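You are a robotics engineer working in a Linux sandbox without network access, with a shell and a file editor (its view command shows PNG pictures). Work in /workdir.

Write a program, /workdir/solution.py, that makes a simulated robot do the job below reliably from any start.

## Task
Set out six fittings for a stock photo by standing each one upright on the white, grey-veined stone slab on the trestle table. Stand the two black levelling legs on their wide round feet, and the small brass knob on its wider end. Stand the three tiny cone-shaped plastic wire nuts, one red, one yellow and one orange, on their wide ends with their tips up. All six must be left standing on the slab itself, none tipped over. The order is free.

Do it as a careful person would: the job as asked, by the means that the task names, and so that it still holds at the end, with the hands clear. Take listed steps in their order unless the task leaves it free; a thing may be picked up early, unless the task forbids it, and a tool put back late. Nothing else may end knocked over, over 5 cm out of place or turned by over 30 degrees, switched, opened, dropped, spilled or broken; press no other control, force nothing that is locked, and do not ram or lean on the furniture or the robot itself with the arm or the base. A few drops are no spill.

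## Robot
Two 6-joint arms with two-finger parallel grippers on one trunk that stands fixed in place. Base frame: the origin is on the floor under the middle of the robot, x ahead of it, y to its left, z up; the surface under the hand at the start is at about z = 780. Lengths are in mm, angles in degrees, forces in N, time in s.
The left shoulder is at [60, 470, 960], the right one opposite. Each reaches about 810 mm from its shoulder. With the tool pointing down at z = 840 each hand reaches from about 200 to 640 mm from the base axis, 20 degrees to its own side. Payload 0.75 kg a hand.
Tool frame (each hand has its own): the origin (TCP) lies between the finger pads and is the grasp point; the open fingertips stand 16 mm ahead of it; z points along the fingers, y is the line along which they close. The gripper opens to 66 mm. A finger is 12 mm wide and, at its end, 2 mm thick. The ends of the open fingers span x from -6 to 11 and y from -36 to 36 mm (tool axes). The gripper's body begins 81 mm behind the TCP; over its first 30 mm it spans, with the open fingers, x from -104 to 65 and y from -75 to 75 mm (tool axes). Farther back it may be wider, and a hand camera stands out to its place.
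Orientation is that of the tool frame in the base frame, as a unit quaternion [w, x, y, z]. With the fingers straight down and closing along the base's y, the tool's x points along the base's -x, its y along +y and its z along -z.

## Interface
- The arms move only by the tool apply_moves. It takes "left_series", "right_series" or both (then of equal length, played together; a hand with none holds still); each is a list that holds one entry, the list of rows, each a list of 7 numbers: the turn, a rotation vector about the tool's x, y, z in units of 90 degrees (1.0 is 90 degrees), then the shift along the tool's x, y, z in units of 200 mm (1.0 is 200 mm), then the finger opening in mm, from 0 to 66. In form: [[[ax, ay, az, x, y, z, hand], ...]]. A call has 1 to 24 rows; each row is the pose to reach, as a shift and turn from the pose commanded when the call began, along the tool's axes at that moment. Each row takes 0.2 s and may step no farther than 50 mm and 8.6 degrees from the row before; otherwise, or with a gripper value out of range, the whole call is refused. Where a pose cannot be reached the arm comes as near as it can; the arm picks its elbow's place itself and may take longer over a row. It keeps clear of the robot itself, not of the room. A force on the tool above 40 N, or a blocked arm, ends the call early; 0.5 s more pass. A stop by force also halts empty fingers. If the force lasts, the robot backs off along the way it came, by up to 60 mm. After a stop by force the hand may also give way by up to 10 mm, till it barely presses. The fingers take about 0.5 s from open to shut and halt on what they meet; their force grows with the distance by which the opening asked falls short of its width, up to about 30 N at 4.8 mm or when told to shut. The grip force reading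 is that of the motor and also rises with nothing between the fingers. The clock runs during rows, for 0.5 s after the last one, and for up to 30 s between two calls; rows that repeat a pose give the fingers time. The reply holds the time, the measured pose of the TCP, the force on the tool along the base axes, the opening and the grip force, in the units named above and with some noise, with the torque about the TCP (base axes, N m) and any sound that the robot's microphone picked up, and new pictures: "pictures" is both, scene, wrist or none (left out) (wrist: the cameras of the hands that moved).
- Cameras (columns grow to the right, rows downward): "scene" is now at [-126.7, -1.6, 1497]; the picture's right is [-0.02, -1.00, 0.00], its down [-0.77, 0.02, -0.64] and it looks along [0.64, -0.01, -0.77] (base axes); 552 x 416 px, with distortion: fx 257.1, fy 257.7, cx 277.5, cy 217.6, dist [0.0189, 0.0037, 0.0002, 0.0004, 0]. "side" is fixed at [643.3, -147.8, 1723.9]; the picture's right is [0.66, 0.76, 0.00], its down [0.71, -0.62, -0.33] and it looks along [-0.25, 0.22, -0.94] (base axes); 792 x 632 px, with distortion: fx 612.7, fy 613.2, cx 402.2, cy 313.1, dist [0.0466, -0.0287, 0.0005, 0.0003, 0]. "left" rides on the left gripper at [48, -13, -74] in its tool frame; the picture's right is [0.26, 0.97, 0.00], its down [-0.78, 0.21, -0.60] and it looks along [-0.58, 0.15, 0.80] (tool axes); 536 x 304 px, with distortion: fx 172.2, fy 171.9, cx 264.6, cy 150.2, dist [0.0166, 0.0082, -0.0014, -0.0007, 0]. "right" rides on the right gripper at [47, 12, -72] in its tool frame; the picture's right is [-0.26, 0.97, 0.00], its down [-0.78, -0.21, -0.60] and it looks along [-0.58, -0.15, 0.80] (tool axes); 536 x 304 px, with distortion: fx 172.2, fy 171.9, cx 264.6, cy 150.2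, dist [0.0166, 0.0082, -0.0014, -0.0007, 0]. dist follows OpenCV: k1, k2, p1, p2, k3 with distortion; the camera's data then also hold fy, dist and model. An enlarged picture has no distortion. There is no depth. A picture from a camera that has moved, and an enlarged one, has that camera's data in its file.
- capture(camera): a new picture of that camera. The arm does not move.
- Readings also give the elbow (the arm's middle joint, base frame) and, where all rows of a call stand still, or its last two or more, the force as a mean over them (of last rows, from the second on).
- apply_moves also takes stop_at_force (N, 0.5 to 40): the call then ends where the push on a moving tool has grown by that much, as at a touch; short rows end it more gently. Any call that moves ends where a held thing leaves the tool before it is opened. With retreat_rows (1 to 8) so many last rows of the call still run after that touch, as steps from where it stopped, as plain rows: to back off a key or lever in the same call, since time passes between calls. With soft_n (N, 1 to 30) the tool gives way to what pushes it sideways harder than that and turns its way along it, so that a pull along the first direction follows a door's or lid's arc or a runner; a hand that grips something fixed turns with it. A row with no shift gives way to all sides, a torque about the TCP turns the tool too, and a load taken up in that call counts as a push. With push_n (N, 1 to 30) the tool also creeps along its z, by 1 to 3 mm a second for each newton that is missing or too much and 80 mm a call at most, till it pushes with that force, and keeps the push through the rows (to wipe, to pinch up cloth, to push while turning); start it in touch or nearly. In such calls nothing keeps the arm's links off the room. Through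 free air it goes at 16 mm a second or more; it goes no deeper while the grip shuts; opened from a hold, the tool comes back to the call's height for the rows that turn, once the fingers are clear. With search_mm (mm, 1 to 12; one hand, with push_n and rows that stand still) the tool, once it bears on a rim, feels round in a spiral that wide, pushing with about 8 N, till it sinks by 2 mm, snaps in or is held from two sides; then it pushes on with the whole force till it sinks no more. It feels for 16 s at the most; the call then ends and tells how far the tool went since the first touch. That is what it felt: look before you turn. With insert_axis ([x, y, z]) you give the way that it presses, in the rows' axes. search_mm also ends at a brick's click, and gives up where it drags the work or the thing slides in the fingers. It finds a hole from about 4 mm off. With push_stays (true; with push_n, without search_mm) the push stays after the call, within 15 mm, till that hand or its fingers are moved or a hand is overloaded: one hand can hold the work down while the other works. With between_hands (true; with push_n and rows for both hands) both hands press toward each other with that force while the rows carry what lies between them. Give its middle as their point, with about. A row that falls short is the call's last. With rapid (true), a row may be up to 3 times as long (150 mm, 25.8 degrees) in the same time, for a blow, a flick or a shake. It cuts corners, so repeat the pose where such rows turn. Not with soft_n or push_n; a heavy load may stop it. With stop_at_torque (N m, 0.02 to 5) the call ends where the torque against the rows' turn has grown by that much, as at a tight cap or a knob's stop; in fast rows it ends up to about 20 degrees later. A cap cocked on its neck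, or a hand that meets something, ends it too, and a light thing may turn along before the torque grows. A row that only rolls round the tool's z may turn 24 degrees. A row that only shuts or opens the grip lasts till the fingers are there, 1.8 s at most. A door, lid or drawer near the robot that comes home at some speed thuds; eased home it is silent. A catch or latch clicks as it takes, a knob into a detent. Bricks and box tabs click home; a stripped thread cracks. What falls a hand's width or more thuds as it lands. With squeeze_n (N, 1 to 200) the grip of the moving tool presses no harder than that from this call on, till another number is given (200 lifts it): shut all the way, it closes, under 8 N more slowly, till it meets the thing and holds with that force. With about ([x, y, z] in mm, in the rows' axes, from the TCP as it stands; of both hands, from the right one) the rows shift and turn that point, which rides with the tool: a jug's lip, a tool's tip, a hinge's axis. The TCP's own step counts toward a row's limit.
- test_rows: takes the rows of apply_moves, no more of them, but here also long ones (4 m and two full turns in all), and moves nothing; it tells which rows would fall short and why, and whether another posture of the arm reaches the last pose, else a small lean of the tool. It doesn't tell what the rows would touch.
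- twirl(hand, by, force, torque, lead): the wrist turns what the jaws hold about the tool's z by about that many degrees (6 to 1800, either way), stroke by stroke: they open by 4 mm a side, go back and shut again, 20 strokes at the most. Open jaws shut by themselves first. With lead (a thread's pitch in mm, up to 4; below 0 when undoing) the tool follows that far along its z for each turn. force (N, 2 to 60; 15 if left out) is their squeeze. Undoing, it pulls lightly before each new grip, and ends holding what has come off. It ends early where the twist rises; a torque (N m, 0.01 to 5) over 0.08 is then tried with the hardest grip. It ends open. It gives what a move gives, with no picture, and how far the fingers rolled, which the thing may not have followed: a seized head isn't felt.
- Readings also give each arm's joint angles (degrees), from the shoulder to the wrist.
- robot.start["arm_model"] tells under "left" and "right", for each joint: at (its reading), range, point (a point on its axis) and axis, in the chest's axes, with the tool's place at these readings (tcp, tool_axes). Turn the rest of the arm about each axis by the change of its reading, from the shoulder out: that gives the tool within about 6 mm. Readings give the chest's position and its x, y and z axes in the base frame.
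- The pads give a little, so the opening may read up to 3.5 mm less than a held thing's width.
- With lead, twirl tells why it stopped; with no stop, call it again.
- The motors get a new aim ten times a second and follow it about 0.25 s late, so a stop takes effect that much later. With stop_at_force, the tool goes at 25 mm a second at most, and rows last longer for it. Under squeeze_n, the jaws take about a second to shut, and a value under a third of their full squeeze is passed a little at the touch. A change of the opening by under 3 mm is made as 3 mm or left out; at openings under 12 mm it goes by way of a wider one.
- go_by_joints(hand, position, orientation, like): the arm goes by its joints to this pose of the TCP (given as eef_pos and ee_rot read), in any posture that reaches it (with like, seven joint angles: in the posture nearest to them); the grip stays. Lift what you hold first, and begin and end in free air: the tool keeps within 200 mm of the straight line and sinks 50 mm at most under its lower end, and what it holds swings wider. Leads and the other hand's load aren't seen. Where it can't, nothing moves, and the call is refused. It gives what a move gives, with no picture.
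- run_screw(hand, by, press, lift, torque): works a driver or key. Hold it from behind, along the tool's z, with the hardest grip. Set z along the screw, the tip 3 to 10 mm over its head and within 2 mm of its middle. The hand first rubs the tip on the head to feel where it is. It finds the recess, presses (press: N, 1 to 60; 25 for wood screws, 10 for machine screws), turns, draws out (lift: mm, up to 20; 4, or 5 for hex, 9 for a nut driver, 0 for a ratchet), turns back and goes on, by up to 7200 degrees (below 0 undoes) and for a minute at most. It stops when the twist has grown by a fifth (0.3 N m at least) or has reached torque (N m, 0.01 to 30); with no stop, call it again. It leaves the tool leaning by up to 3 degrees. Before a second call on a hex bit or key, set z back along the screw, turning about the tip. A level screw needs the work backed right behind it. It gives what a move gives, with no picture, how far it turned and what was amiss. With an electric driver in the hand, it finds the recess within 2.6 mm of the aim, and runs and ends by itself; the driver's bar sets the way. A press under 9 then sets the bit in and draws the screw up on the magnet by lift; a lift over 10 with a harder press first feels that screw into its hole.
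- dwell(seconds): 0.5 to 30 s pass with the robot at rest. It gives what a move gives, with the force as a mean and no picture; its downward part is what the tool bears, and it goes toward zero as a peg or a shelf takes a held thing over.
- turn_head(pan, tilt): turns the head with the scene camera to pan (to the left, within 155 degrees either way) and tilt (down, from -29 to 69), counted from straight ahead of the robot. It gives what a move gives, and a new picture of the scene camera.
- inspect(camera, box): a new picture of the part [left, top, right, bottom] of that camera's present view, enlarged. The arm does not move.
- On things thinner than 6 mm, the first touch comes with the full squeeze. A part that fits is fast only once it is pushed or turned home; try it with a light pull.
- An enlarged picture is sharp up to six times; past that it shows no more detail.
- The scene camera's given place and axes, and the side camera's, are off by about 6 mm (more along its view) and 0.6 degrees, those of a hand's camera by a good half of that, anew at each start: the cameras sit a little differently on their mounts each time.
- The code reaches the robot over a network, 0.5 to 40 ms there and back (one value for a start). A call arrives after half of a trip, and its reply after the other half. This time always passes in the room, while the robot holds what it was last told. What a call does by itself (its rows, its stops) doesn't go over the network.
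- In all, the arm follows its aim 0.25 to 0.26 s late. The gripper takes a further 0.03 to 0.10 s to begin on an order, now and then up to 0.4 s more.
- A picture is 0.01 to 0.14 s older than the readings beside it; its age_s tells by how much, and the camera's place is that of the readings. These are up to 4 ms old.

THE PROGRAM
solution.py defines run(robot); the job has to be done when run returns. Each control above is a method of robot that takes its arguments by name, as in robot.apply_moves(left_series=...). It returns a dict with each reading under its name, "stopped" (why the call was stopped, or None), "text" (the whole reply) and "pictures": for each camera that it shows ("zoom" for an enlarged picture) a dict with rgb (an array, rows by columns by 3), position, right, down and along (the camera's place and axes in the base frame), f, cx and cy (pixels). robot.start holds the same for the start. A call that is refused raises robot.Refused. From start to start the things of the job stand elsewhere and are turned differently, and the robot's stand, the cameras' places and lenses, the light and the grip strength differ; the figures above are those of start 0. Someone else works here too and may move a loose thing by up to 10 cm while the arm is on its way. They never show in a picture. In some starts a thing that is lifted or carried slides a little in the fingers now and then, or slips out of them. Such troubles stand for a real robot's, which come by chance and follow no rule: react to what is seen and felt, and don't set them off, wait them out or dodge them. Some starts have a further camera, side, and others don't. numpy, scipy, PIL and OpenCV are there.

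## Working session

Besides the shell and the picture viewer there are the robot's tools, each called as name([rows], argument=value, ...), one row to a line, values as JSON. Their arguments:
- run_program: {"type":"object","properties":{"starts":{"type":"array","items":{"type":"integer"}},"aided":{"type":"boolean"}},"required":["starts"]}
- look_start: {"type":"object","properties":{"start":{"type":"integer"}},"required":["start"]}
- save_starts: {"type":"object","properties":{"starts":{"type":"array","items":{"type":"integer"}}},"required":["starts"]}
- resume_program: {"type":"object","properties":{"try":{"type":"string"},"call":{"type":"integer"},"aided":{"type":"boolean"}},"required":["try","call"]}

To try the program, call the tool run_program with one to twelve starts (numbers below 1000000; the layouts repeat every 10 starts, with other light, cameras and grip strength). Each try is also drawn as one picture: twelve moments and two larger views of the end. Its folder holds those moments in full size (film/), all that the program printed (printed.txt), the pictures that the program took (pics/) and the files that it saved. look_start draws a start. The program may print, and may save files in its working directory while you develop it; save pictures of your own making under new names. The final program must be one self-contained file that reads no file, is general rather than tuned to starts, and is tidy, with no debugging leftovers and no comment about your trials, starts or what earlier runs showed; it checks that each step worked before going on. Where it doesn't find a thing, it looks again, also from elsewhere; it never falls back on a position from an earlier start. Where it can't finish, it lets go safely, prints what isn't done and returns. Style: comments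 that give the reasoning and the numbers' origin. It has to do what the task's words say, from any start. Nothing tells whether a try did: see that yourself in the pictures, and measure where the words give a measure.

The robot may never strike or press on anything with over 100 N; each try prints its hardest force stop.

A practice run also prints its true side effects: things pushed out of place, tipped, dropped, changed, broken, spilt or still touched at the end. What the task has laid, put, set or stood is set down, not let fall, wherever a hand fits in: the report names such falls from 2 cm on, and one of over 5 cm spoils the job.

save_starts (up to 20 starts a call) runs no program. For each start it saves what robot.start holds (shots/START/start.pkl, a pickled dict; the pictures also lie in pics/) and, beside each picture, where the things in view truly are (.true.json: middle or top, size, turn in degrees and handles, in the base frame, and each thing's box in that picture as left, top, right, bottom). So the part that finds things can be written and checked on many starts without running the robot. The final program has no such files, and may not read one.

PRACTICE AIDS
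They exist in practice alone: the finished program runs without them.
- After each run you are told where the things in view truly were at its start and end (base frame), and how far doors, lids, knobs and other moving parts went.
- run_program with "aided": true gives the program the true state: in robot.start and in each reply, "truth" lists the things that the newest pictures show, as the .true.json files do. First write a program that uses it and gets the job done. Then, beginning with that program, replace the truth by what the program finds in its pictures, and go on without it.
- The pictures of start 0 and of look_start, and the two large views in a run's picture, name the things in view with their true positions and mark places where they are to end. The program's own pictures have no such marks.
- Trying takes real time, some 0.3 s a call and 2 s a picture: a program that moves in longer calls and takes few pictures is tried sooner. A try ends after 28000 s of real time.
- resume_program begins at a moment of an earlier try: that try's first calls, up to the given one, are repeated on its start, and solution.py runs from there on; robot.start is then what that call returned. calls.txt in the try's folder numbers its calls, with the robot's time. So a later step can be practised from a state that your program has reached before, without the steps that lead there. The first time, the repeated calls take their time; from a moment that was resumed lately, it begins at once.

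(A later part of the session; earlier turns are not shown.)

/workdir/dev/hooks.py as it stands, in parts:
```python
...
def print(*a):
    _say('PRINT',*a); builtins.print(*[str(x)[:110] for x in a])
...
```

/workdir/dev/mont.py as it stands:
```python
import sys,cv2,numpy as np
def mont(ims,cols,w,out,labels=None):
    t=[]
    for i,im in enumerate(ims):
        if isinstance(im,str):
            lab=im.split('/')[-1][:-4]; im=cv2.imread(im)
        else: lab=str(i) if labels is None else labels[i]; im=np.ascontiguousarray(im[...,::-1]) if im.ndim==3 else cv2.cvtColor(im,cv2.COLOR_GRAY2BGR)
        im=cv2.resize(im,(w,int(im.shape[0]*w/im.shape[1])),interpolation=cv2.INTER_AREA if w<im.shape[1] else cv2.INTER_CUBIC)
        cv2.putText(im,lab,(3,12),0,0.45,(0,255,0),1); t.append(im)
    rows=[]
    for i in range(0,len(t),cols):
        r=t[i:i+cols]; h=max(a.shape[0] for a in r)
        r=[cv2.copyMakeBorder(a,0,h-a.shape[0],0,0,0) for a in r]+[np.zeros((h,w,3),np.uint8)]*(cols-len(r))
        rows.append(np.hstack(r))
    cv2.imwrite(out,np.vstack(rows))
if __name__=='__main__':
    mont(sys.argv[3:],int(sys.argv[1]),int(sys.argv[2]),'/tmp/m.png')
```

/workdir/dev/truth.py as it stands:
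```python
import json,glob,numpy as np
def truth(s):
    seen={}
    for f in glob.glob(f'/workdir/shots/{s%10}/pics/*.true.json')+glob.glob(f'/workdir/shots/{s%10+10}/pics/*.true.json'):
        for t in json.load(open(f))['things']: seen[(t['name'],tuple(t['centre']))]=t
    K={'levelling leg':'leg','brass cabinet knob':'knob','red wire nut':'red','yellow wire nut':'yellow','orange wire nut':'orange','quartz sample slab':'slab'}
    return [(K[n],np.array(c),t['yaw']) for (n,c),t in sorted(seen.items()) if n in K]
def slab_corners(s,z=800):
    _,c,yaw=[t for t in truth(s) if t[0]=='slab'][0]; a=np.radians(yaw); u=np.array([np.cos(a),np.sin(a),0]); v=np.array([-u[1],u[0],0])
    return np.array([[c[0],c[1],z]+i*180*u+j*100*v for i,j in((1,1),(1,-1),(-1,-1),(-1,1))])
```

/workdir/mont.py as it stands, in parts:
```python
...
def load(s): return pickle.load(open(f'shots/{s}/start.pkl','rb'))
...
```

```bash
cd /workdir && cat src/e_plan.py
```

```text
# ---------------------------------------------------------------- planning

CARRY_Z = SLAB_Z + 17    # a carried thing's underside: just clear of the slab, so that it cannot fall far
HIGH_Z = 945             # the TCP's height for long moves: the hand clears a leg that stands on the slab
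LEANS = (8, 16, 24, 31, 38, 45)    # the farther the hand leans outward, the farther it reaches
# Beyond these leans the hand's bracket (backward) or its camera (forward) would come down to the ground.
LEAN_BACK, LEAN_FORWARD = -42, 52


def hand_balls(arm, opening):
    """(x, y, z, radius) of balls that enclose the hand, in the tool's frame; the fingertips come first."""
    finger = [(3, 2, 10, 7), (1, 6, -3, 11), (0, 11, -20, 15), (0, 17, -42, 19), (0, 18, -66, 22)]
    return np.array(
        [(x, side * (y + opening / 2), z, radius) for x, y, z, radius in finger for side in (1, -1)]
        + [(50, 13 * arm.sign, -78, 16), (47, 13 * arm.sign, -100, 19)]      # the camera on its stalk
        + [(0, y, -99, 28) for y in (-55, -28, 0, 28, 55)]                   # the fingers' rail
        + [(-48, 0, -108, 28), (-82, 0, -106, 28)]                           # the bracket opposite the camera
        + [(0, 0, z, 46) for z in (-135, -175, -215)], float)


def placed_balls(pose, balls):
    return np.c_[carried(pose, balls[:, :3]), balls[:, 3]]


def backed(pose, distance):
    """The tool drawn back along its fingers."""
    return shifted(pose, -pose[..., :3, 2] * np.asarray(distance)[..., None])


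def hovering(pose):
    return backed(pose, (HIGH_Z - pose[..., 2, 3]) / -pose[..., 2, 2])


def way_in(poses):
    """Poses along the straight way between each pose and the height for long moves (a new last axis)."""
    poses = poses[..., None, :, :]
    return shifted(poses, (hovering(poses) - poses)[..., :3, 3] * np.array([0, 0.12, 0.25, 0.45, 0.7, 1])[:, None])


def opening_for(kind):
    return kind.grip_width + 24


def grasp_pose(thing, axes):
    """The tool's pose, with these axes, that has the thing between the fingertips."""
    return pose_of(thing.grip_point - axes @ PINCH, axes)


def depth_in(corners, points):
    """How far points lie inside a polygon, seen from above."""
    return np.array([cv2.pointPolygonTest(corners, (x, y), True) for x, y in points[:, :2]])


def resting_on(spots, axes, kind, hold):
    """Tool poses with these axes at which the thing, held as hold, has just come down on the spots."""
    lowest = (axes[..., 2, :] @ carried(hold, kind.solid.points).T).min(-1)
    middle = axes @ carried(hold, kind.height / 2 * UP[None])[0]
    return pose_of(spots - middle * [1, 1, 0] - lowest[..., None] * UP, axes)


@dataclass
class Scene:
    slab: np.ndarray
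    things: list
    clutter: np.ndarray    # balls round whatever else lies on the table
    bare: np.ndarray       # spots on the table with nothing near them
    table: np.ndarray      # the corners of an area that surely has the table under it
    eye: np.ndarray        # where the head camera is
    failed: tuple = ()     # grasps that have come to nothing

    def ground(self, point):
        return SLAB_Z if inside_by(self.slab, point) > 0 else TABLE_Z

    def is_done(self, thing):
        """It stands with all of its wide end on the slab's top."""
        return thing.upright and inside_by(self.slab, thing.pose[:3, 3]) > thing.kind.radius + 2

    def todo(self):
        return [thing for thing in self.things if not self.is_done(thing)]

    def missing(self):
        return [name for name, (_, count, _) in WANTED.items() if sum(thing.name == name for thing in self.things) < count]

    def in_line(self, thing, other):
        """The head camera shows both at one place."""
        ray = thing.middle - self.eye
        return np.linalg.norm(np.cross(other.middle - thing.middle, ray)) < 10 * np.linalg.norm(ray)

    def without(self, thing):
        return replace(self, things=[other for other in self.things if other is not thing])

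    def joined(self, things):
        """The scene with those of these things added that it still lacks and has room for."""
        scene = self
        for thing in things:
            if thing.name in scene.missing() and not any(scene.in_line(thing, other) for other in scene.things):
                scene = replace(scene, things=scene.things + [thing])
        return scene

    def after(self, move):
        return replace(self, things=self.without(move.thing).things + [move.result])

    def obstacles(self, thing):
        return np.concatenate([placed_balls(other.pose, other.kind.balls) for other in self.things if other is not thing]
                              + [self.clutter, [(0, 0, 0, 0)]])

    def room(self, poses, balls, thing, low=0, on_slab=False):
        """The least gap between the balls, carried at each pose, and everything but the thing.

        The first low balls may come down to the surface on which the thing rests. Heights are known
        better than places, so 7 mm less is enough over the table and the slab.
        """
        centres, radii = carried(poses, balls[:, :3]), balls[:, 3]
        flat, obstacles = centres.reshape(-1, 3), self.obstacles(thing)
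        near = ((obstacles[:, :3] > flat.min(0) - 110) & (obstacles[:, :3] < flat.max(0) + 110)).all(1)
        gaps = (cdist(flat, obstacles[near, :3]) - obstacles[near, 3]).min(1, initial=999).reshape(centres.shape[:-1])
        to_slab = np.hypot(np.minimum(inside_by(self.slab, centres), 0), np.maximum(centres[..., 2] - SLAB_Z, 0)) + 7
        to_table = centres[..., 2] - TABLE_Z + 7
        to_table[..., :low] = 999
        if on_slab:
            to_slab[..., :low] = 999
        return (np.minimum(gaps, np.minimum(to_slab, to_table)) - radii).min(-1)

    def spacing(self, spots, thing):
        """The gap between the thing, put on each spot, and the others as the head camera sees them."""
        def shadow(kind, places):
            away = (places - self.eye) * [1, 1, 0] * kind.height / (self.eye[2] - SLAB_Z - kind.height)
            return places[..., None, :2] + away[..., None, :2] * np.linspace(0, 1, 5)[:, None]

        def radii(kind):
            return np.r_[kind.radius, np.full(4, min(kind.radius, 14))]

        gaps = np.full(len(spots), 999.0)
        for other in self.things:
            if other is not thing:
                apart = np.linalg.norm(shadow(thing.kind, spots)[:, :, None] - shadow(other.kind, other.middle), axis=-1)
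                gaps = np.minimum(gaps, (apart - radii(thing.kind)[:, None] - radii(other.kind)).min((1, 2)))
        return gaps

    def slab_spots(self, kind):
        """Spots about 15 mm apart on which the thing stays at least 11 mm inside the slab's edges."""
        along, across = (np.linspace(-half, half, int(half / 7.5) + 1) for half in SLAB_HALF - kind.radius - 11)
        return carried(self.slab, box(along, across, (0,)))


@dataclass
class Move:
    thing: Thing
    arm: Arm
    grasp: np.ndarray    # the tool's pose as it takes the thing,
    way: list            # those through which it carries it,
    place: np.ndarray    # and that at which it lets go
    spot: np.ndarray
    ground: float        # the height from which it is taken
    cost: float

    @property
    def result(self):
        return Thing(self.thing.name, self.place @ np.linalg.inv(self.grasp) @ self.thing.pose)


def strain(arm, poses):
    """A cost for postures near the arm's bounds, above all a stretched elbow; infinite out of reach."""
    joints = arm.joints_at(poses)
    slack = np.minimum(joints - JOINT_LOW, JOINT_HIGH - joints).min(-1)
    cost = 2.5 * ramp(joints[..., 2], 55, 35) + ramp(slack, 12, 0) + (joints[..., 3] / 70) ** 2
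    return np.where(slack >= 0, cost, np.inf)


def grasps(scene, arm, thing, headings, lean, margin):
    """The tool poses with these headings and lean at which the arm can take the thing, with their costs, best first."""
    poses = grasp_pose(thing, pointing(headings, lean))
    costs = strain(arm, way_in(poses)).max(-1)
    if thing.kind is NUT and thing.upright:
        # A wing within 52 degrees of the closing line meets a finger first, and the nut twists in the grip.
        costs += 3 * ramp(abs(wrapped(headings + 90 - heading_of(thing.pose[:3, 0]), 180)), 65, 45)
    for failed in scene.failed:
        if np.linalg.norm(failed[:3, 3] - thing.grip_point) < 30:
            costs += 2 * ramp(np.linalg.norm(poses[:, :3, :3] - failed[:3, :3], axis=(1, 2)), 0.7, 0)
    poses, costs = poses[np.isfinite(costs)], costs[np.isfinite(costs)]
    if len(poses):
        room = scene.room(way_in(poses), hand_balls(arm, opening_for(thing.kind)), thing, 4,
                          scene.ground(thing.middle) == SLAB_Z).min(-1)
        poses, costs = poses[room > margin], (costs + 2 * ramp(room, 25, 5))[room > margin]
    return [(costs[k], poses[k]) for k in np.argsort(costs)]


def handlings(arm, thing, stand):
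    """Ways to handle a thing: (headings and lean for taking it, lean for putting it down, cost).

    A lying thing is taken across its axis and stood up by leaning the hand over the other way. It
    may be let go up to 20 degrees short of upright, since none of them tips before 37 degrees.
    """
    if thing.upright:
        headings = heading_of(thing.middle - arm.shoulder) + np.arange(-90, 91, 10)
        return [(headings, lean, lean, 1.5 * (lean / 45) ** 2) for lean in LEANS]
    ways = []
    for lean in (LEAN_BACK, -36, -16, *LEANS, LEAN_FORWARD):
        for toward_top in (1, -1):
            wanted = lean + stand * toward_top * thing.kind.lying[0]
            put = np.clip(wanted, LEAN_BACK, LEAN_FORWARD)
            if abs(wanted - put) <= 20:
                ways.append((heading_of(toward_top * thing.pose[None, :3, 2]), lean, put, abs(wanted - put) / 8))
    return ways


def carrying_way(scene, arm, thing, grasp, place, spot, margin):
    """Poses that lift the thing, carry it clear of everything and end over its place; or None."""
    hold = np.linalg.inv(grasp) @ thing.pose
    balls = np.r_[placed_balls(hold, thing.kind.balls), hand_balls(arm, thing.kind.grip_width)]
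    low = len(thing.kind.balls) + 4
    end = shifted(place, (CARRY_Z - spot[2]) * UP)
    # It is carried level, so a lying thing is lifted to where it has room to swing upright.
    start = shifted(grasp, max(CARRY_Z - scene.ground(thing.middle), (end - grasp)[2, 3]) * UP)
    span = (end - start)[:3, 3]
    aside = np.cross(UP, span) / (np.linalg.norm(span) + 1e-6)
    halves = between(start, end, np.linalg.norm(span) / 3.99 + 1e-6, 999)
    detours = [[shifted(halves[k], aside * offset)] for offset in (40, -40, 80, -80, 130, -130) for k in (1, 0, 2)]
    for detour in [[]] + detours:
        if detour and depth_in(scene.table, (detour[0] @ hold)[None, :3, 3]) < -20:
            continue
        way = [start] + detour + [end]
        poses = np.concatenate([between(a, b, 12, 6) for a, b in zip([grasp] + way, way + [place])])
        if arm.slack(poses).min() > -1 and scene.room(poses, balls, thing, low, True).min() > margin:
            return way
    return None


def best_move(scene, arms, thing, spots, margin, liking=0.0, stand=True, veers=(0, -20, 20, -45, 45)):
    """The cheapest way to put the thing on one of the spots, or None.

    liking, a further cost for each spot, only steers the choice. veers are the directions tried for
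    the fingers at the spot, counted from straight away from the shoulder.
    """
    kind, gaps = thing.kind, scene.spacing(spots, thing)
    spot_costs = (1.5 * ramp(gaps, 45, 15) + 2 * ramp(abs(inside_by(scene.slab, spots)) - kind.radius, 30, 10)
                  + np.linalg.norm(spots - thing.middle, axis=1) / 400 + np.where(gaps > margin, 0, np.inf))
    liking, options = np.broadcast_to(liking, len(spots)), []
    for arm in arms:
        for headings, lean, put, cost in handlings(arm, thing, stand):
            picks = grasps(scene, arm, thing, headings, lean, margin)
            if not picks:
                continue
            hold = np.linalg.inv(picks[0][1]) @ thing.pose
            headings = heading_of(spots - arm.shoulder) + np.array(veers)[:, None] + (180 if put < 0 else 0)
            places = resting_on(spots, pointing(headings, put), kind, hold)
            costs = cost + picks[0][0] + strain(arm, places) + spot_costs
            options += [(costs[h, s] + liking[s], costs[h, s], arm, picks, places[h, s], spots[s])
                        for h, s in zip(*np.nonzero(np.isfinite(costs)))]
    options.sort(key=lambda option: option[0])
    tries = 0
    for _, cost, arm, picks, place, spot in options[:1500]:
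        balls = hand_balls(arm, opening_for(kind))
        if scene.room(way_in(place), balls, thing, 4, spot[2] == SLAB_Z).min() < margin or arm.slack(way_in(place)).min() < 0:
            continue
        pick_cost, grasp = picks[tries // 2 % len(picks)]
        way = carrying_way(scene, arm, thing, grasp, place, spot, margin)
        if way is not None:
            return Move(thing, arm, grasp, way, place, spot, scene.ground(thing.middle),
                        cost + pick_cost - picks[0][0] + 0.5 * (len(way) - 2))
        tries += 1
        if tries > 12:
            break
    return None


def staging_move(scene, arms, helpers, thing, random, margin):
    """A move to a bare spot on the table, from where one of the helpers can stand the thing on the slab."""
    if not any(grasps(scene, arm, thing, *way[:2], margin) for arm in arms for way in handlings(arm, thing, False)):
        return None
    found = []
    for spot in random.permutation(scene.bare)[:150]:
        move = best_move(scene, arms, thing, spot[None], margin, stand=random.random() < 0.3, veers=[random.uniform(-100, 100)])
        if move is not None:
            later = scene.after(move)
            last = best_move(later, helpers, later.things[-1], scene.slab_spots(thing.kind), margin + 2)
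            if last is not None:
                found.append((move.cost + last.cost, move))
        if len(found) == 6:
            break
    return min(found, key=lambda pair: pair[0], default=(0, None))[1]


def trial_plan(scene, arms, wishes, margin):
    """Move the things one by one in the wished order, each near its wished spot; put off what is blocked."""
    moves, wishes = [], list(wishes)
    while True:
        for wish in wishes:
            thing, aim, pull = wish
            spots = scene.slab_spots(thing.kind)
            move = best_move(scene, arms, thing, spots, margin, pull * np.linalg.norm(spots - aim, axis=1))
            if move is not None:
                moves.append(move)
                scene = scene.after(move)
                wishes = [other for other in wishes if other is not wish]
                break
        else:
            return moves


def plan(scene, arms, earlier, random, margin):
    """The best of several trial plans. What is placed first must not bar the way for the rest."""
    todo = scene.todo()
    # The first trial follows the earlier plan, as far as that is still good for the things as they are now.
    kept = [(thing, move.spot, 0.05) for move in earlier for thing in todo
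            if thing.name == move.thing.name and np.linalg.norm(thing.middle - move.thing.middle) < 20]
    plans = []
    for trial in range(20):
        wishes = kept if trial == 0 else []
        # Legs are in the way of everything else, so they mostly go first.
        rest = sorted((thing for thing in todo if all(thing is not wish[0] for wish in wishes)),
                      key=lambda thing: random.random() - 0.6 * (thing.kind is LEG))
        wishes = wishes + [(thing, random.choice(scene.slab_spots(thing.kind)), random.uniform(0, 0.015)) for thing in rest]
        plans.append(trial_plan(scene, arms, wishes, margin))
        if sum(len(moves) == len(todo) for moves in plans) >= (4 if len(kept) == len(todo) else 12):
            break
    return min(plans, key=lambda moves: sum(move.cost - 100 for move in moves))
```

```bash
cd /workdir && cat src/f_job.py
```

```text
# ---------------------------------------------------------------- the survey

class Head:
    def __init__(self, robot):
        self.robot, self.camera = robot, Camera(robot, "scene")
        self.pose, self.wood, self.levelled = None, None, False
        self.supports = []    # places known to have the table under them

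    def turn(self, pan, tilt):
        self.pose = camera_pose(self.robot.turn_head(pan=pan, tilt=tilt)["pictures"]["scene"])

    def survey(self):
        # At a focal length of 1000 px a millimetre takes about a pixel, which shows a wire nut's shape.
        view = self.camera.mosaic(self.pose, WORK_AREA, 1000)
        self.wood = wood_colour(view, WORK_AREA)
        colours = Colours(view, self.wood)
        spread = [15, 15, 0.1, 0.01, 0.01, 3] if self.levelled else [15, 15, 15, 0.6, 0.6, 3]
        seen, share = fit_slab(view, colours, search_slab(view, colours), spread)
        if share < 0.7:
            raise Setback("the slab does not show")
        slab = pose_of(np.r_[seen[:2, 3], SLAB_Z], turn(2, heading_of(seen[:3, 0])))
        if not self.levelled:
            # The slab is level and of a known size, which takes most of the error out of the camera's pose.
            true = slab @ np.linalg.inv(seen) @ view.pose
            self.camera.mount, view.pose, self.levelled = np.linalg.inv(view.pose) @ true, true, True
        things = [replace(thing, surveyed=thing.middle) for thing in sight(view, self.wood, WANTED, slab, WORK_AREA.mean(0), 750)]
        return Scene(slab, things, *self.rest_of_table(view, colours, slab, things), view.pose[:3, 3])

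    def rest_of_table(self, view, colours, slab, things):
        """Balls round the dark tools on the table, the bare spots, and the area known to be table."""
        self.supports += [thing.middle for thing in things] + list(carried(slab, SLAB.points))
        table = cv2.convexHull(np.array(self.supports, np.float32)[:, :2].copy())
        known = np.any([SLAB.mask(view, slab)] + [thing.kind.solid.mask(view, thing.pose) for thing in things], axis=0)
        known = view.sample(grown(known, 5).astype(np.float32), WORK_AREA) > 0
        wood = view.sample(colours.wood, WORK_AREA) > 0.5
        dark = view.sample(cv2.erode(view.rgb[..., 0], np.ones((3, 3))), WORK_AREA, 255) < 0.45 * self.wood[0]
        depth = depth_in(table, WORK_AREA)
        clutter = WORK_AREA[dark & ~known & (depth > -150) & (WORK_AREA[:, 0] > table[:, 0, 0].min() - 15)]
        taken = WORK_AREA[~wood & ~known]
        bare = (depth > 0) & (inside_by(slab, WORK_AREA) < -50) & (cdist(WORK_AREA, taken).min(1, initial=999) > 50)
        # Nothing that lies on this table is over 60 mm high near the fittings.
        return np.c_[clutter + 38 * UP, np.full(len(clutter), 22)], WORK_AREA[bare], table


# ---------------------------------------------------------------- moving one thing

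def close_view(arm, thing, rim=25):
    return arm.look(thing.middle, 1.1 * thing.kind.height + 2 * rim)


def anchored(arm, thing):
    """Learn from a thing that both the head and this hand have seen; gives it in the corrected frame."""
    if thing.surveyed is None:
        return thing
    in_tool = carried(np.linalg.inv(arm.pose), thing.middle[None])
    arm.learn(thing.middle[None], thing.surveyed[None], 1.5 if thing.upright else 3)
    return replace(thing, pose=shifted(thing.pose, carried(arm.pose, in_tool)[0] - thing.middle))


def find_again(arm, scene, thing):
    """The thing as the hand camera sees it, near where it should be."""
    view = close_view(arm, thing, 40)

    def astray(other):
        apart = np.linalg.norm(view.project(other.middle) - view.project(thing.middle)) / view.scale(thing.middle)
        return apart + 15 * (other.name != thing.name)

    seen = min(sight(view, arm.wood, WANTED, scene.slab, thing.middle, thing.kind.height / 2 + 50), key=astray, default=None)
    # The arm's own error is up to 15 mm here; twice that means that the thing has gone elsewhere.
    if seen is None or astray(seen) > 30:
        raise Setback(f"the {thing.name} is not where it was")
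    return anchored(arm, replace(seen, close=True, surveyed=thing.surveyed if seen.is_like(thing) else None))


def follow(arm, thing):
    """The thing's pose brought up to date from nearer by."""
    seen = refine(close_view(arm, thing), arm.wood, thing, [4, 4, 3, 1, 1, 10])
    if seen.score < 0.5:
        raise Setback(f"the {thing.name} is no longer before the fingers")
    return seen


def take(arm, thing, axes):
    """Go in along the fingers, correcting the aim by the hand camera, and grip. Gives the thing as last seen."""
    for distance, learn in ((50, True), (16, False), (0, True), (0, False), (0, False)):
        arm.glide(backed(grasp_pose(thing, axes), distance), step=12 if distance > 20 else 5)
        thing = anchored(arm, follow(arm, thing)) if learn else follow(arm, thing)
        miss = np.linalg.norm((grasp_pose(thing, axes) - arm.pose)[:3, 3])
        if distance == 0 and miss < 1.6:
            break
    if miss > 3.5:
        raise Setback(f"the fingers do not get round the {thing.name}")
    arm.set_fingers(0, rows=6, squeeze_n=15)
    if not arm.holding:
        raise Setback(f"the fingers missed the {thing.name}")
    return thing


def check_hold(arm, name, hold):
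    """The held thing's pose in the tool's frame, as it is now."""
    thing = Thing(name, arm.pose @ hold)
    if not arm.holding:
        raise Setback(f"the {name} has slipped out of the fingers")
    view = close_view(arm, thing)
    for _ in range(2):
        thing = refine(view, arm.wood, thing, [4, 4, 4, 8, 8, 25])
    return np.linalg.inv(arm.pose) @ thing.pose


def at_slab_edge(arm, thing):
    """Wood shows on a ring 4 mm round the thing's wide end. Stone is at least 0.2 less warm, even in shadow."""
    view = close_view(arm, thing)
    ring = thing.pose[:3, 3] + (thing.kind.radius + 4) * turn(2, np.arange(0, 360, 5))[:, :, 0]
    covered = view.hidden | grown(thing.kind.solid.mask(view, thing.pose), 2 * view.scale(thing.middle))
    colours = Colours(view, arm.wood)
    wooden = (colours.warmth > -0.12) & (np.maximum(colours.dark, colours.vivid) < 0.5) & ~covered
    return view.sample(wooden.astype(np.float32), ring).mean() > 0.1


def set_down(arm, name, hold, spot, axes):
    """Lower the thing till the spot bears it, and give it as it then rests."""
    kind = WANTED[name][0]
    arm.glide(shifted(resting_on(spot, axes, kind, hold), 9 * UP), step=4)
    borne = arm.touch_down(22)
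    thing = Thing(name, arm.pose @ check_hold(arm, name, hold))
    if not borne or abs(carried(thing.pose, kind.solid.points)[:, 2].min() - spot[2]) > 9:
        raise Setback(f"the {name} does not come to rest where it should")
    return thing


def let_go(arm, opening):
    # The fingers first only ease off, so that the thing settles between them.
    arm.set_fingers(min(arm.width + 5, OPEN))
    arm.set_fingers(min(opening, OPEN))
    arm.glide(backed(arm.pose, 40), step=5)


def transfer(move, thing):
    """Take the thing to the move's spot; if that fails with the thing still in hand, put it back."""
    arm, name = move.arm, thing.name
    thing = take(arm, thing, move.grasp[:3, :3])
    hold, origin = np.linalg.inv(arm.pose) @ thing.pose, np.r_[thing.middle[:2], move.ground]
    passed = [shifted(arm.pose, (move.way[0] - move.grasp)[:3, 3])]
    try:
        arm.glide(passed[0], step=6)
        for pose in move.way[1:]:
            hold = check_hold(arm, name, hold)
            arm.glide(pose)
            passed.append(pose)
        hold = check_hold(arm, name, hold)
        thing = set_down(arm, name, hold, move.spot, move.place[:3, :3])
        if move.spot[2] == SLAB_Z and at_slab_edge(arm, thing):
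            raise Setback(f"the {name} would stand on the slab's edge")
    except Setback:
        if arm.holding:
            arm.glide(*passed[::-1])
            set_down(arm, name, check_hold(arm, name, hold), origin, move.grasp[:3, :3])
        raise
    let_go(arm, opening_for(thing.kind))
    arm.glide(hovering(arm.pose))
    return thing


def withdraw(arm):
    """Put down whatever is still in the hand, draw back along the fingers and park."""
    if arm.holding:
        arm.touch_down(90)
        let_go(arm, arm.width + 24)
    if arm.pose[2, 3] < HIGH_Z - 15:
        arm.glide(hovering(arm.pose))
    if abs(arm.joints - PARKED).max() > 5:
        arm.swing(PARKED)


# ---------------------------------------------------------------- the job

class Job:
    def __init__(self, robot):
        self.head, self.arms = Head(robot), [Arm(robot, "left"), Arm(robot, "right")]
        self.scene, self.moves = None, []
        self.random = np.random.default_rng(1)

    def park(self, but=None):
        for arm in self.arms:
            if arm is not but:
                withdraw(arm)

    def survey(self):
        """Survey the table. What a hand camera has seen stays valid while the head sees something there."""
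        self.park()
        seen = self.head.survey()
        earlier = self.scene or seen
        kept = [thing.confirmed_by(other) for thing in earlier.things for other in seen.things
                if thing.close and seen.in_line(thing, other)]
        unseen = [replace(thing, close=False, surveyed=None) for thing in earlier.things]
        self.scene = replace(seen, things=[], failed=earlier.failed).joined(kept + seen.things + unseen)

    def look_again(self, arm, thing):
        """Put what the hand camera sees in the thing's place in the scene."""
        self.scene = self.scene.without(thing)
        seen = find_again(arm, self.scene, thing)
        self.scene = self.scene.joined([seen])
        return seen

    def face(self, point):
        """Bring the nearer hand's camera to look at a point, each time from another side."""
        arm = min(self.arms, key=lambda arm: np.linalg.norm(arm.shoulder - point))
        self.park(but=arm)
        arm.face(point, 170, self.random.uniform(-25, 25))
        return arm

    def look_round(self):
        """Look by hand at whatever the head and a hand have not both seen alike, and search for what is missing."""
        for thing in self.scene.things:
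            if not thing.close or thing.surveyed is None:
                try:
                    self.look_again(self.face(thing.middle), thing)
                except Setback as setback:
                    print(setback)
        points = np.mgrid[350:801:150, -525:526:150, TABLE_Z:TABLE_Z + 1].reshape(3, -1).T
        for point in sorted(points, key=lambda point: -depth_in(self.scene.table, point[None])[0]):
            if self.scene.missing():
                arm = self.face(point)
                seen = sight(arm.look(point, 190), arm.wood, WANTED, self.scene.slab, point, 130)
                self.scene = self.scene.joined([replace(thing, close=True) for thing in seen
                                                if thing.name in self.scene.missing()])
        self.park()

    def next_move(self):
        """The next move and the margin (mm) that it keeps from everything else; None if there is none."""
        for margin in (12, 8, 4):
            self.moves = plan(self.scene, self.arms, self.moves, self.random, margin)
            if self.moves:
                return self.moves.pop(0), margin
            for thing in self.scene.todo():
                move = staging_move(self.scene, self.arms, self.arms, thing, self.random, margin)
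                if move is not None:
                    return move, margin
        return None

    def hover(self, move, thing):
        move.arm.swing(move.arm.joints_at(hovering(move.grasp)))
        move.arm.set_fingers(opening_for(thing.kind))
        return self.look_again(move.arm, thing)

    def revised(self, move, thing, margin):
        """Only the hand camera shows how a nut's wings stand or just how a thing lies, so the move is chosen anew."""
        scene, arms = self.scene, [move.arm]
        move = (best_move(scene, arms, thing, move.spot[None], margin)
                or best_move(scene, arms, thing, scene.slab_spots(thing.kind), margin)
                or staging_move(scene, arms, self.arms, thing, self.random, margin))
        if move is None:
            raise Setback(f"the {thing.name} is not as the head camera showed it")
        return move

    def carry_out(self, move, margin):
        arm = move.arm
        try:
            thing = self.hover(move, move.thing)
            if self.scene.is_done(thing):
                return
            planned, move = move, self.revised(move, thing, margin - 3)
            if np.linalg.norm((move.grasp - planned.grasp)[:3, :3]) > 0.05:
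                thing = self.hover(move, thing)
            self.scene = self.scene.without(thing)
            self.look_again(arm, transfer(move, thing))
            arm.failures = 0
        except Setback:
            self.scene = replace(self.scene, failed=self.scene.failed + (move.grasp,))
            arm.failures += 1
            arm.aligned = arm.failures < 3    # the fault may lie with what it has learned
            raise

    def step(self):
        """Do the next thing that is to be done; False when there is none."""
        self.survey()
        for arm in self.arms:
            if not arm.aligned:
                arm.align(self.scene.slab, self.random.uniform(-15, 15))
                return True
        choice = self.next_move()
        if choice is None:
            self.look_round()
            choice = self.next_move()
        if choice is not None:
            self.carry_out(*choice)
        return choice is not None

    def undone(self):
        if self.scene is None:
            return ["the slab was not found"]
        return ([f"a {name} was not found" for name in self.scene.missing()]
                + [f"a {thing.name} does not stand on the slab" for thing in self.scene.todo()])


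def run(robot):
    job = Job(robot)
    for arm in job.arms:
        arm.find_camera()
    job.head.turn(0, 48)
    idle = 0
    for _ in range(30):    # nine rounds are enough when nothing goes wrong
        try:
            if not job.step():
                idle += 1
                if idle == 2 or not job.undone():
                    break
        except Setback as setback:
            print(setback)
    for arm in job.arms:
        try:
            withdraw(arm)
        except Setback as setback:
            print(setback)
    print("Not done: " + "; ".join(job.undone()) if job.undone() else "All six fittings stand on the slab.")
```

```bash
cd /workdir && cat dev/hooks.py dev/prelude.py dev/build.sh dev/exp_grip.py dev/lib.py dev/showlog.py dev/around.sh; ls runs
```

```text
# ======== development hooks (not part of the final program) ========
import pickle, sys, traceback, builtins
_LOG=[]; _TXT=[]; _S={'t':0,'n':0,'truth':None}
def _say(*a):
    _TXT.append('[%d|%.0fs] '%(_S['n'],_S['t'])+' '.join(str(x) for x in a))
def print(*a):
    _say('PRINT',*a); builtins.print(*[str(x)[:110] for x in a])
def _r(x,n=1): return np.round(np.asarray(x,float),n).tolist()
def _pack(v): return (np.clip(v.rgb,0,255).astype(np.uint8),v.pose.copy(),v.focal,v.centre,v.hidden.copy())
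def _tilt(p): return round(float(np.degrees(np.arccos(np.clip(p[2,2],-1,1)))),1)
def _true(name,near):
    T=[t for t in _S['truth'] or [] if name.split()[0] in t['name'].split()[:1] and 'size' in t and name.split()[-1] in t['name']]
    if not T: return ''
    t=min(T,key=lambda t:np.linalg.norm(np.array(t['centre'])-near)); return 'TRUE %s yaw %s tilt %s z %s'%(t['centre'],t['yaw'],t.get('tilt'),t.get('foot_top_z'))
class _Robot:
    def __init__(s,r): s._r=r; s.start=r.start; s.Refused=r.Refused
    def __getattr__(s,k):
        f=getattr(s._r,k)
        def g(**kw):
            rep=f(**kw); _S['n']+=1; _S['t']=rep.get('t',_S['t'])
            if 'truth' in rep and k=='inspect': _S['truth']=rep['truth']
            if k!='inspect': _LOG.append(dict(k='call',n=_S['n'],f=k,kw=kw,rep={a:b for a,b in rep.items() if a not in('pictures','truth')}))
            if rep.get('stopped'): _say('STOPPED',rep['stopped'])
            for l in rep.get('text','').split('\n'):
                if 'sound' in l or 'hear' in l: _say('SOUND',l[:200])
            return rep
        return g
def _wrap(owner,name,after):
    f=owner[name] if isinstance(owner,dict) else getattr(owner,name)
    def g(*a,**k):
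        r=f(*a,**k); after(r,*a,**k); return r
    if isinstance(owner,dict): owner[name]=g
    else: setattr(owner,name,g)
_G=globals()
def _look(v,arm,*a): _S['view']=v; _LOG.append(dict(k='look',n=_S['n'],side=arm.side,view=_pack(v),pose=arm.pose,width=arm.width,wood=arm.wood,truth=_S['truth'],fits=[])); _S['last']=_LOG[-1]
_wrap(Arm,'look',_look)
def _mos(v,*a): _S['view']=v; _LOG.append(dict(k='mosaic',n=_S['n'],fits=[])); _S['last']=_LOG[-1]
_wrap(Camera,'mosaic',_mos)
def _fit(tag,t): _S['last']['fits'].append((tag,t.name,t.pose,t.score))
def _surv(sc,head,*a):
    _S['last'].update(view=_pack(_S['view']),wood=head.wood,slab=sc.slab,clutter=sc.clutter,bare=sc.bare)
    for t in sc.things: _fit('survey',t)
    _say('SURVEY slab',_r(sc.slab[:2,3],0),' '.join('%s%s%s(%d,%d)%.2f'%(t.name[:3],'' if t.upright else '-LYING','*' if sc.is_done(t) else '',*t.middle[:2],t.score) for t in sc.things))
_wrap(Head,'survey',_surv)
_wrap(Arm,'align',lambda r,a,*s:_say('ALIGN',a.side,_r(a.offsets),'mount',_r(a.camera.mount[:3,3]),round(a.finger_fit,2)))
def _fa(t,arm,scene,old): _fit('again',_S['rawt']); _say('  again',t.name[:3],'raw',_r(_S['raw']-old.middle),_r(t.middle-old.middle),'%.2f'%t.score,'tilt',_tilt(t.pose),_true(t.name,t.middle))
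_wrap(_G,'find_again',_fa)
_wrap(_G,'anchored',lambda r,a,t:_S.update(raw=t.middle,rawt=t))
_wrap(Job,'look_round',lambda r,j:_say('LOOKED ROUND',[t.name[:3] for t in j.scene.things]))
def _fo(t,arm,old):
    _fit('follow',t); h=np.linalg.inv(arm.pose)
    _say('  follow',_r(t.middle-old.middle),'%.2f'%t.score,'miss',_r(carried(h,t.grip_point[None])[0]-PINCH),'z %.1f'%t.pose[2,3],'wing %d'%wrapped(heading_of(t.pose[:3,0])-heading_of(arm.pose[:3,1]),180))
_wrap(_G,'follow',_fo)
def _ch(h,arm,name,old):
    t=Thing(name,arm.pose@h); sc=refine(_S['view'],arm.wood,t,[.01]*6).score; t.score=sc; _fit('hold',t); g=np.array([[0,0,t.kind.grip_height]])
    _say('  hold w %.1f'%arm.width,'%.2f'%sc,'grip',_r(carried(h,g)[0]-PINCH),'tilt',_tilt(t.pose),'low %.1f'%carried(t.pose,t.kind.solid.points)[:,2].min(),'F',arm.reply[arm.side+'_contact_force'],_true(name,t.middle))
_wrap(_G,'check_hold',_ch)
_wrap(Arm,'touch_down',lambda r,a,*x,**k:_say('  touch',r,'z %.1f'%a.pose[2,3]))
_wrap(Arm,'set_fingers',lambda r,a,o,*x,**k:_say('  fingers %.0f -> %.1f'%(o,a.width),a.reply[a.side+'_gripper_force']))
_co=transfer
def transfer(move,*a):
    _say('MOVE',move.thing.name,move.arm.side,'lean %.0f/%.0f'%(180-_tilt(move.grasp),180-_tilt(move.place)),'from',_r(move.thing.middle[:2],0),'to',_r(move.spot,0),'q',_r(move.arm.joints_at(move.grasp),0),_r(move.arm.joints_at(move.place),0),'way',len(move.way))
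    return _co(move,*a)
_run=run
def run(robot):
    try: _run(_Robot(robot))
    finally:
        open('log.txt','w').write('\n'.join(_TXT)+'\n'); pickle.dump(_LOG,open('log.pkl','wb'))

# ======== development prelude: topple things, then start the job afresh ========
_PRE=dict(names=('nut','knob'),first=False,stop=False,n=9,slab=0.4)
def _topple(robot):
    job=Job(robot); rng=np.random.default_rng(int(abs(robot.start['left_eef_pos'][0]*10)))
    for arm in job.arms: arm.find_camera()
    job.head.turn(0,48); job.step(); job.step()
    if _PRE['first']:
        for _ in range(12):
            try:
                if not job.step(): break
            except Setback as s: print(s)
    job.survey()
    things=[t for t in job.scene.things if t.name.split()[-1] in _PRE['names']]
    for k in rng.permutation(len(things))[:_PRE['n']]:
        t=things[k]; job.park(); sc=job.scene.without(t)
        picks=sorted(((c+abs(w[1]-40)/5,p,arm) for arm in job.arms for w in handlings(arm,t,True) for c,p in grasps(job.scene,arm,t,w[0],w[1],8)[:1]),key=lambda x:x[0])
        if not picks: continue
        _,g,arm=picks[0]
        try:
            arm.swing(arm.joints_at(hovering(g))); arm.set_fingers(opening_for(t.kind)); t=find_again(arm,job.scene,t)
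            g=grasp_pose(t,g[:3,:3]); hold=np.linalg.inv(g)@t.pose; want=rng.random()<_PRE['slab']
            for n in range(4000):
                spot=rng.choice(sc.slab_spots(t.kind)) if want and n<2500 else np.r_[t.middle[:2]+rng.normal(0,30,2),TABLE_Z]
                if spot[2]==TABLE_Z and inside_by(sc.slab,spot)>-t.kind.height*0.9: continue
                ax=pointing(heading_of(spot-arm.shoulder)+rng.uniform(-60,60),rng.uniform(20,55))@turn(2,rng.uniform(-160,160))
                b=resting_on(spot,ax,t.kind,hold)
                if not 72<_tilt(b@hold)<110 or arm.slack(way_in(b)).min()<0 or sc.spacing(spot[None],t)[0]<t.kind.height: continue
                if sc.room(way_in(b),hand_balls(arm,t.kind.grip_width+14),t,2,True).min()<4: continue
                way=carrying_way(sc,arm,t,g,b,spot,4)
                if way: break
            else: continue
            take(arm,t,g[:3,:3]); arm.glide(*[shifted(w,8*UP) for w in way]); arm.glide(shifted(b,rng.uniform(8,20)*UP),step=5)
            arm.set_fingers(t.kind.grip_width+20,rows=4); arm.glide(hovering(arm.pose)); _say('TOPPLED',t.name,_r(spot,0),'toward %d'%heading_of((b@hold)[:3,2]))
            job.scene=replace(sc,things=sc.things+[Thing(t.name,b@hold)])
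        except Setback as s: print('prelude',s)
    job.park(); z=[[[0,0,0,0,0,0,66]]*4]
    robot.start=robot.apply_moves(left_series=z,right_series=z,pictures='both'); _say('PRELUDE DONE'); builtins.print('prelude ends at call',_S['n'])
_job=_run
def _peek(robot):
    job=Job(robot)
    for arm in job.arms: arm.find_camera()
    job.head.turn(0,48); job.step(); job.step(); job.survey()
    for t in _S['truth']:
        if t.get('tilt',0)>20:
            p=np.array(t['centre'])+job.scene.slab[:3,3]*[1,1,0]-np.array([x for x in _S['truth0'] if 'slab' in x['name']][0]['centre'])*[1,1,0]; _say('TRUTH',t)
            arm=job.face(p); arm.look(p,60)
def _run(robot):
    _S['truth0']=robot.start.get('truth')
    if robot.start['t']<1: _topple(robot)
    (_peek if _PRE['stop'] else _job)(robot)
# sh dev/build.sh [python dict of prelude options]
cd /workdir; cat src/*.py dev/hooks.py > solution.py
if [ -n "$1" ]; then cat dev/prelude.py >> solution.py; echo "_PRE.update($1)" >> solution.py; fi
python3 -c "import solution"

def _run(robot):
    job=Job(robot); rng=np.random.default_rng(0)
    for arm in job.arms: arm.find_camera()
    job.head.turn(0,48); job.step(); job.step(); job.survey()
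    cands=[(min(strain(a,grasp_pose(t,pointing(heading_of(t.middle-a.shoulder),8))),50)-job.scene.without(t).spacing(t.middle[None],t)[0]/100,k,a.side) for k,t in enumerate(job.scene.things) if t.kind is NUT for a in job.arms]
    _,k,side=min(cands); t=job.scene.things[k]; arm=[a for a in job.arms if a.side==side][0]; sc=job.scene.without(t)
    H=float(heading_of(t.middle-arm.shoulder)); sf=Arm.set_fingers; home=np.r_[t.middle[:2],TABLE_Z]
    arm.swing(arm.joints_at(hovering(grasp_pose(t,pointing(H,20))))); arm.set_fingers(38); t=find_again(arm,sc,t)
    for rep in range(2):
      for sq in (5,9,15,22):
        for lean in (8,24,40):
            def f(self,o,rows=2,**kw):
                if 'squeeze_n' in kw: kw['squeeze_n']=sq; rows=9
                return sf(self,o,rows,**kw)
            Arm.set_fingers=f
            try:
                h=H+np.clip(wrapped(float(heading_of(t.pose[:3,0]))-H,180),-70,70)+(0,20)[rep]; ax=pointing(h,lean)
                arm.glide(backed(grasp_pose(t,ax),70)); t=find_again(arm,sc,replace(t,surveyed=None)); t=take(arm,t,ax); w0=arm.width; F=arm.reply[side+'_gripper_force']
                hold=np.linalg.inv(arm.pose)@t.pose; g=np.array([[0,0,9.5]]); g0=carried(hold,g)[0]; wing=wrapped(heading_of(t.pose[:3,0])-heading_of(arm.pose[:3,1]),180)
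                hold=check_hold(arm,t.name,hold); g1=carried(hold,g)[0]; p=arm.pose
                arm.glide(shifted(p,30*UP),step=6); arm.glide(shifted(p,30*UP-70*turn(2,H)[:,0]),shifted(p,30*UP)); hold=check_hold(arm,t.name,hold); g2=carried(hold,g)[0]
                _say('EXP sq',sq,'lean',lean,'wing %d'%wing,'w',w0,arm.width,'F',F,'close',_r(g1-g0),'carry',_r(g2-g1))
                t=set_down(arm,t.name,hold,home,pointing(H,lean)); let_go(arm,38)
            except Setback as s:
                _say('EXP sq',sq,'lean',lean,'FAIL',s)
                if arm.holding: arm.touch_down(60); let_go(arm,38)
                else: arm.glide(backed(arm.pose,50)); arm.set_fingers(38)
import sys,glob,pickle,time,numpy as np,cv2
sys.path.insert(0,'/workdir/dev')
from mont import mont
from truth import truth
np.set_printoptions(precision=2,suppress=True,linewidth=200)
import types
S=types.ModuleType('S'); sys.modules['S']=S
exec(compile(''.join(open(f).read() for f in sorted(glob.glob('/workdir/src/*.py'))),'/tmp/all.py','exec'),S.__dict__)
open('/tmp/all.py','w').write(''.join(open(f).read() for f in sorted(glob.glob('/workdir/src/*.py'))))
globals().update({k:v for k,v in S.__dict__.items() if not k.startswith('__')})
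def draw(view,solid,pose,im=None,col=(0,255,255)):
    im=np.clip(view.rgb,0,255).astype(np.uint8) if im is None else im
    for p in view.project(carried(pose,solid.outline(view,pose)[0])): cv2.circle(im,tuple(int(round(c)) for c in p),0,col,-1)
    return im
"""python3 dev/showlog.py RUN n1 n2 ... : draws the views logged at those call numbers"""
from lib import *
run=sys.argv[1]; L=pickle.load(open(glob.glob(f'/workdir/runs/{run}*/log.pkl')[0],'rb'))
ims=[]
for n in map(int,sys.argv[2:]):
    e=min([e for e in L if e['k'] in('look','mosaic') and 'view' in e],key=lambda e:abs(e['n']-n))
    v=View(*e['view']); im=np.clip(v.rgb,0,255).astype(np.uint8).copy()
    for tag,name,pose,score in e['fits']: draw(v,WANTED[name][0].solid,pose,im)
    if 'slab' in e: draw(v,SLAB,e['slab'],im,(255,0,255))
    cv2.putText(im,str(e['n']),(4,16),0,0.6,(255,0,0),2)
    f=f'/tmp/s{len(ims)}.png'; cv2.imwrite(f,im[...,::-1]); ims.append(f)
import subprocess,os
cols=int(os.environ.get('C',min(len(ims),3))); subprocess.run(['python3','/workdir/dev/mont.py',str(cols),os.environ.get('W',str(1500//cols))]+ims)
# sh dev/around.sh RUN [before] : the log lines before each printed setback
for d in runs/$1*; do echo "== $d"; grep -B${2:-3} -E "PRINT|STOPPED|SOUND" $d/log.txt | cut -c1-${3:-190}; done
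002_start0
003_start0
003_start3
003_start8
004_start16
004_start3
005_start0
005_start12
005_start25
005_start37
006_start0
006_start1
006_start2
006_start3
006_start4
006_start5
006_start6
006_start7
006_start8
006_start9
007_start4
007_start6
007_start9
008_start0
009_start0
009_start1
009_start2
009_start3
009_start4
009_start5
009_start6
009_start7
009_start8
009_start9
010_start3
010_start6
010_start9
011_start1
011_start3
011_start6
011_start9
012_start2
012_start5
012_start6
013_start6
013_start8
014_start6
014_start8
015_start0
015_start3
```

```bash
cd /workdir && cat dev/t_lying.py dev/t_plan.py; cat shots/0/pics/*scene.true.json | head -c 2500
```

```text
from lib import *
class R: start=pickle.load(open('/workdir/shots/0/start.pkl','rb'))
arms=[Arm(R,h) for h in ('left','right')]
def scenes():
    import os
    if os.path.exists('/tmp/scenes.pkl'): return pickle.load(open('/tmp/scenes.pkl','rb'))
    out=[]
    for s in range(10):
        L=pickle.load(open(f'/workdir/runs/009_start{s}/log.pkl','rb')); sup=[]; row=[]
        for e in L:
            if e['k']=='mosaic' and 'slab' in e:
                T=[Thing(n,p) for _,n,p,_ in e['fits']]; sup+=[t.middle for t in T]+list(carried(e['slab'],SLAB.points))
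                row.append(Scene(e['slab'],T,e['clutter'],e['bare'],cv2.convexHull(np.array(sup,np.float32)[:,:2].copy()),e['view'][1][:3,3]))
        out.append(row[2:])
    pickle.dump(out,open('/tmp/scenes.pkl','wb')); return out
def case(seed):
    rng=np.random.default_rng(seed); row=SC[seed%10]
    while True:
        sc=row[rng.integers(len(row))]; todo=sc.todo()
        if not todo: continue
        legs=[t for t in todo if t.kind is LEG]
        if legs and rng.random()<0.85: continue
        t=(legs or todo)[rng.integers(len(legs or todo))]
        goal=rng.choice(sc.slab_spots(t.kind)); f=0 if rng.random()<0.4 else rng.random()
        p=t.middle*(1-f)+goal*f+np.r_[rng.normal(0,12,2),0]
        if abs(inside_by(sc.slab,p))<t.kind.height/2+3: continue
        if any(np.linalg.norm((o.middle-p)[:2])<o.kind.radius+t.kind.height/2+8 for o in sc.things if o is not t): continue
        ly=Thing(t.name,shifted(resting_poses(t.kind,True)[rng.integers(18)],np.r_[p[:2],sc.ground(p)]))
        return replace(sc,things=sc.without(t).things+[ly]),ly,rng
SC=scenes()
def solve(seed):
    sc,ly,rng=case(seed); t0=time.time(); n=0
    while True:
        for margin in (12,8,4):
            m=best_move(sc,arms,ly,sc.slab_spots(ly.kind),margin)
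            if m: return seed,'direct',margin,n,ly,m,time.time()-t0
            m=staging_move(sc,arms,arms,ly,rng,margin)
            if m: return seed,'staged',margin,n,ly,m,time.time()-t0
            others=[m for m in (best_move(sc,arms,t,sc.slab_spots(t.kind),margin) for t in sc.todo() if t is not ly) if m]
            if others: sc=sc.after(others[0]); n+=1; break
        else: return seed,'NONE',0,n,ly,None,time.time()-t0
if __name__=='__main__':
    from multiprocessing import Pool
    import collections
    with Pool(2) as P: res=P.map(solve,range(int(sys.argv[1])))
    print(collections.Counter((r[1],r[2],r[3]>0) for r in res), 'max time %.1f'%max(r[-1] for r in res))
    for seed,how,mg,n,ly,m,dt in res:
        if how=='NONE' or len(sys.argv)>2: print(seed,how,mg,n,ly.name,ly.middle.round(),round(float(heading_of(ly.pose[:3,2]))),'edge %d'%inside_by(SC[seed%10][0].slab,ly.middle), m and (m.arm.side,m.arm.joints_at(m.grasp).round(),m.arm.joints_at(m.place).round(),round(m.cost,1)))
from lib import *
from truth import slab_corners
class R: start=pickle.load(open('shots/0/start.pkl','rb'))
arms=[Arm(R,h) for h in ('left','right')]
N={'leg':'levelling leg','knob':'brass knob','red':'red wire nut','orange':'orange wire nut','yellow':'yellow wire nut'}
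def scene_of(s):
    T=truth(s); _,c,yaw=[t for t in T if t[0]=='slab'][0]
    return Scene(pose_of(np.r_[c[:2],800],turn(2,yaw%180)),[Thing(N[k],pose_of(np.r_[c[:2],780],turn(2,y))) for k,c,y in T if k!='slab'],np.zeros((0,4)),np.zeros((0,3)),cv2.convexHull(np.array([c[:2] for _,c,_ in T]+list(slab_corners(s)[:,:2]),np.float32)),np.array([-127,0,1497.]))
def show(sc,P):
    print('   ',' '.join('%s:%s l%d e%d c%.1f%s'%(m.thing.name.split()[0][:3],m.arm.side[0],round(np.degrees(np.arccos(-m.place[2,2]))),min(m.arm.joints_at(m.place)[2],m.arm.joints_at(m.grasp)[2]),m.cost,'*'*(len(m.way)-2)) for m in P))
def pic(sc,P):
    im=np.full((330,520,3),255,np.uint8); f=lambda p:(int(280-p[1]/2),int(420-p[0]/2))
    cv2.polylines(im,[np.array([f(p) for p in carried(sc.slab,np.array([(180,100,0),(180,-100,0),(-180,-100,0),(-180,100,0.)]))])],True,(0,0,0))
    for t in sc.things: cv2.circle(im,f(t.middle),int(t.kind.radius/2),(150,150,150),-1)
    for i,m in enumerate(P):
        col=(255,0,0) if m.arm.side=='left' else (0,0,255)
        cv2.circle(im,f(m.spot),int(m.thing.kind.radius/2),col,-1); cv2.polylines(im,[np.array([f(w[:3,3]) for w in m.way])],False,col); cv2.putText(im,str(i),f(m.thing.middle),0,0.4,(0,120,0))
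    return im
if __name__=='__main__':
    ims=[]
    for s in range(10):
        sc=scene_of(s); t0=time.time(); P=plan(sc,arms,[],np.random.default_rng(s),12); print(s,len(P),'%.1fs'%(time.time()-t0),end=''); show(sc,P); ims.append(pic(sc,P))
    mont(ims,3,430,'/tmp/m.png')
{"time_s": 0.0, "things": [{"name": "levelling leg", "centre": [432.0, 266.0, 825.0], "size": [60.0, 60.0, 90.0], "yaw": 84.0, "tilt": 0, "foot_top_z": [780.0, 870.0], "box": [189, 208, 209, 234]}, {"name": "quartz sample slab", "centre": [613.0, 82.0, 790.0], "size": [360.0, 200.0, 20.0], "yaw": -83.0, "tilt": 0, "foot_top_z": [780.0, 800.0], "box": [206, 168, 304, 213]}, {"name": "levelling leg", "centre": [638.0, 380.0, 825.0], "size": [60.0, 60.0, 90.0], "yaw": -98.0, "tilt": 0, "foot_top_z": [780.0, 870.0]}, {"name": "brass cabinet knob", "centre": [525.0, -192.0, 794.0], "size": [31.0, 29.0, 28.0], "yaw": -102.0, "tilt": 0, "foot_top_z": [780.0, 808.0], "box": [321, 199, 331, 208]}, {"name": "red wire nut", "centre": [463.0, 133.0, 792.0], "size": [18.0, 14.0, 24.0], "yaw": 146.0, "tilt": 0, "foot_top_z": [780.0, 804.0], "box": [236, 215, 240, 222]}, {"name": "yellow wire nut", "centre": [435.0, 20.0, 792.0], "size": [18.0, 14.0, 24.0], "yaw": -162.0, "tilt": 0, "foot_top_z": [780.0, 804.0], "box": [268, 220, 272, 228]}, {"name": "orange wire nut", "centre": [427.0, -58.0, 792.0], "size": [18.0, 14.0, 24.0], "yaw": 23.0, "tilt": 0, "foot_top_z": [780.0, 804.0], "box": [290, 222, 294, 228]}, {"name": "magazine slide", "centre": [390.0, 569.0, 816.0], "handles": [[337.0, 570.0, 824.0]], "moves": "slides", "axis": [-1.0, 0.0, -0.02], "now": 0.0, "shut_open": [0.0, 125.0], "box": [88, 213, 118, 250]}, {"name": "safety nose", "centre": [519.0, 536.0, 810.0], "moves": "slides", "axis": [0.0, 1.0, 0.0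], "now": -0.0, "shut_open": [0.0, 6.0]}, {"name": "strip of brads", "centre": [419.0, 570.0, 810.0], "size": [30.0, 100.0, 3.0], "yaw": 90.0, "tilt": 1, "foot_top_z": [807.0, 813.0]}, {"name": "magazine catch", "centre": [324.0, 581.0, 816.0], "handles": [[324.0, 570.0, 816.0]], "moves": "turns", "axis": [-1.0, 0.0, -0.02], "pivot": [324.0, 599.0, 816.0], "now": -0.0, "shut_open": [0.0, 90.0], "box": [81, 249, 98, 252]}, {"name": "nailer magazine", "centre": [410.0, 569.0, 795.0], "moves": "slides", "axis": [-1.0, 0.0, -0.02], "now": -0.0, "shut_open": [0.0, 0.0], "box": [88, 209, 125, 257]}]}
```

```bash
cd /workdir && cat > /tmp/q.py <<'E'
import sys; sys.path.insert(0,'dev')
from lib import *
import collections
for f in sorted(glob.glob('runs/0*/log.pkl')):
    try: L=pickle.load(open(f,'rb'))
    except Exception as e: print(f,e); continue
    for e in L:
        if e['k']=='call':
            t=e['rep'].get('text','')
            if e['rep'].get('stopped') or 'reach' in t or 'short' in t:
                print(f[5:-8],e['n'],e['f'],'stopped=',e['rep'].get('stopped'),'|',[l[:260] for l in t.split('\n') if 'reach' in l or 'short' in l or 'stop' in l.lower()])
E
python3 /tmp/q.py 2>&1 | cut -c1-420 | head -60
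```

```text
Traceback (most recent call last):
  File "/tmp/q.py", line 8, in <module>
    if e['k']=='call':
       ~^^^^^
KeyError: 'k'
```

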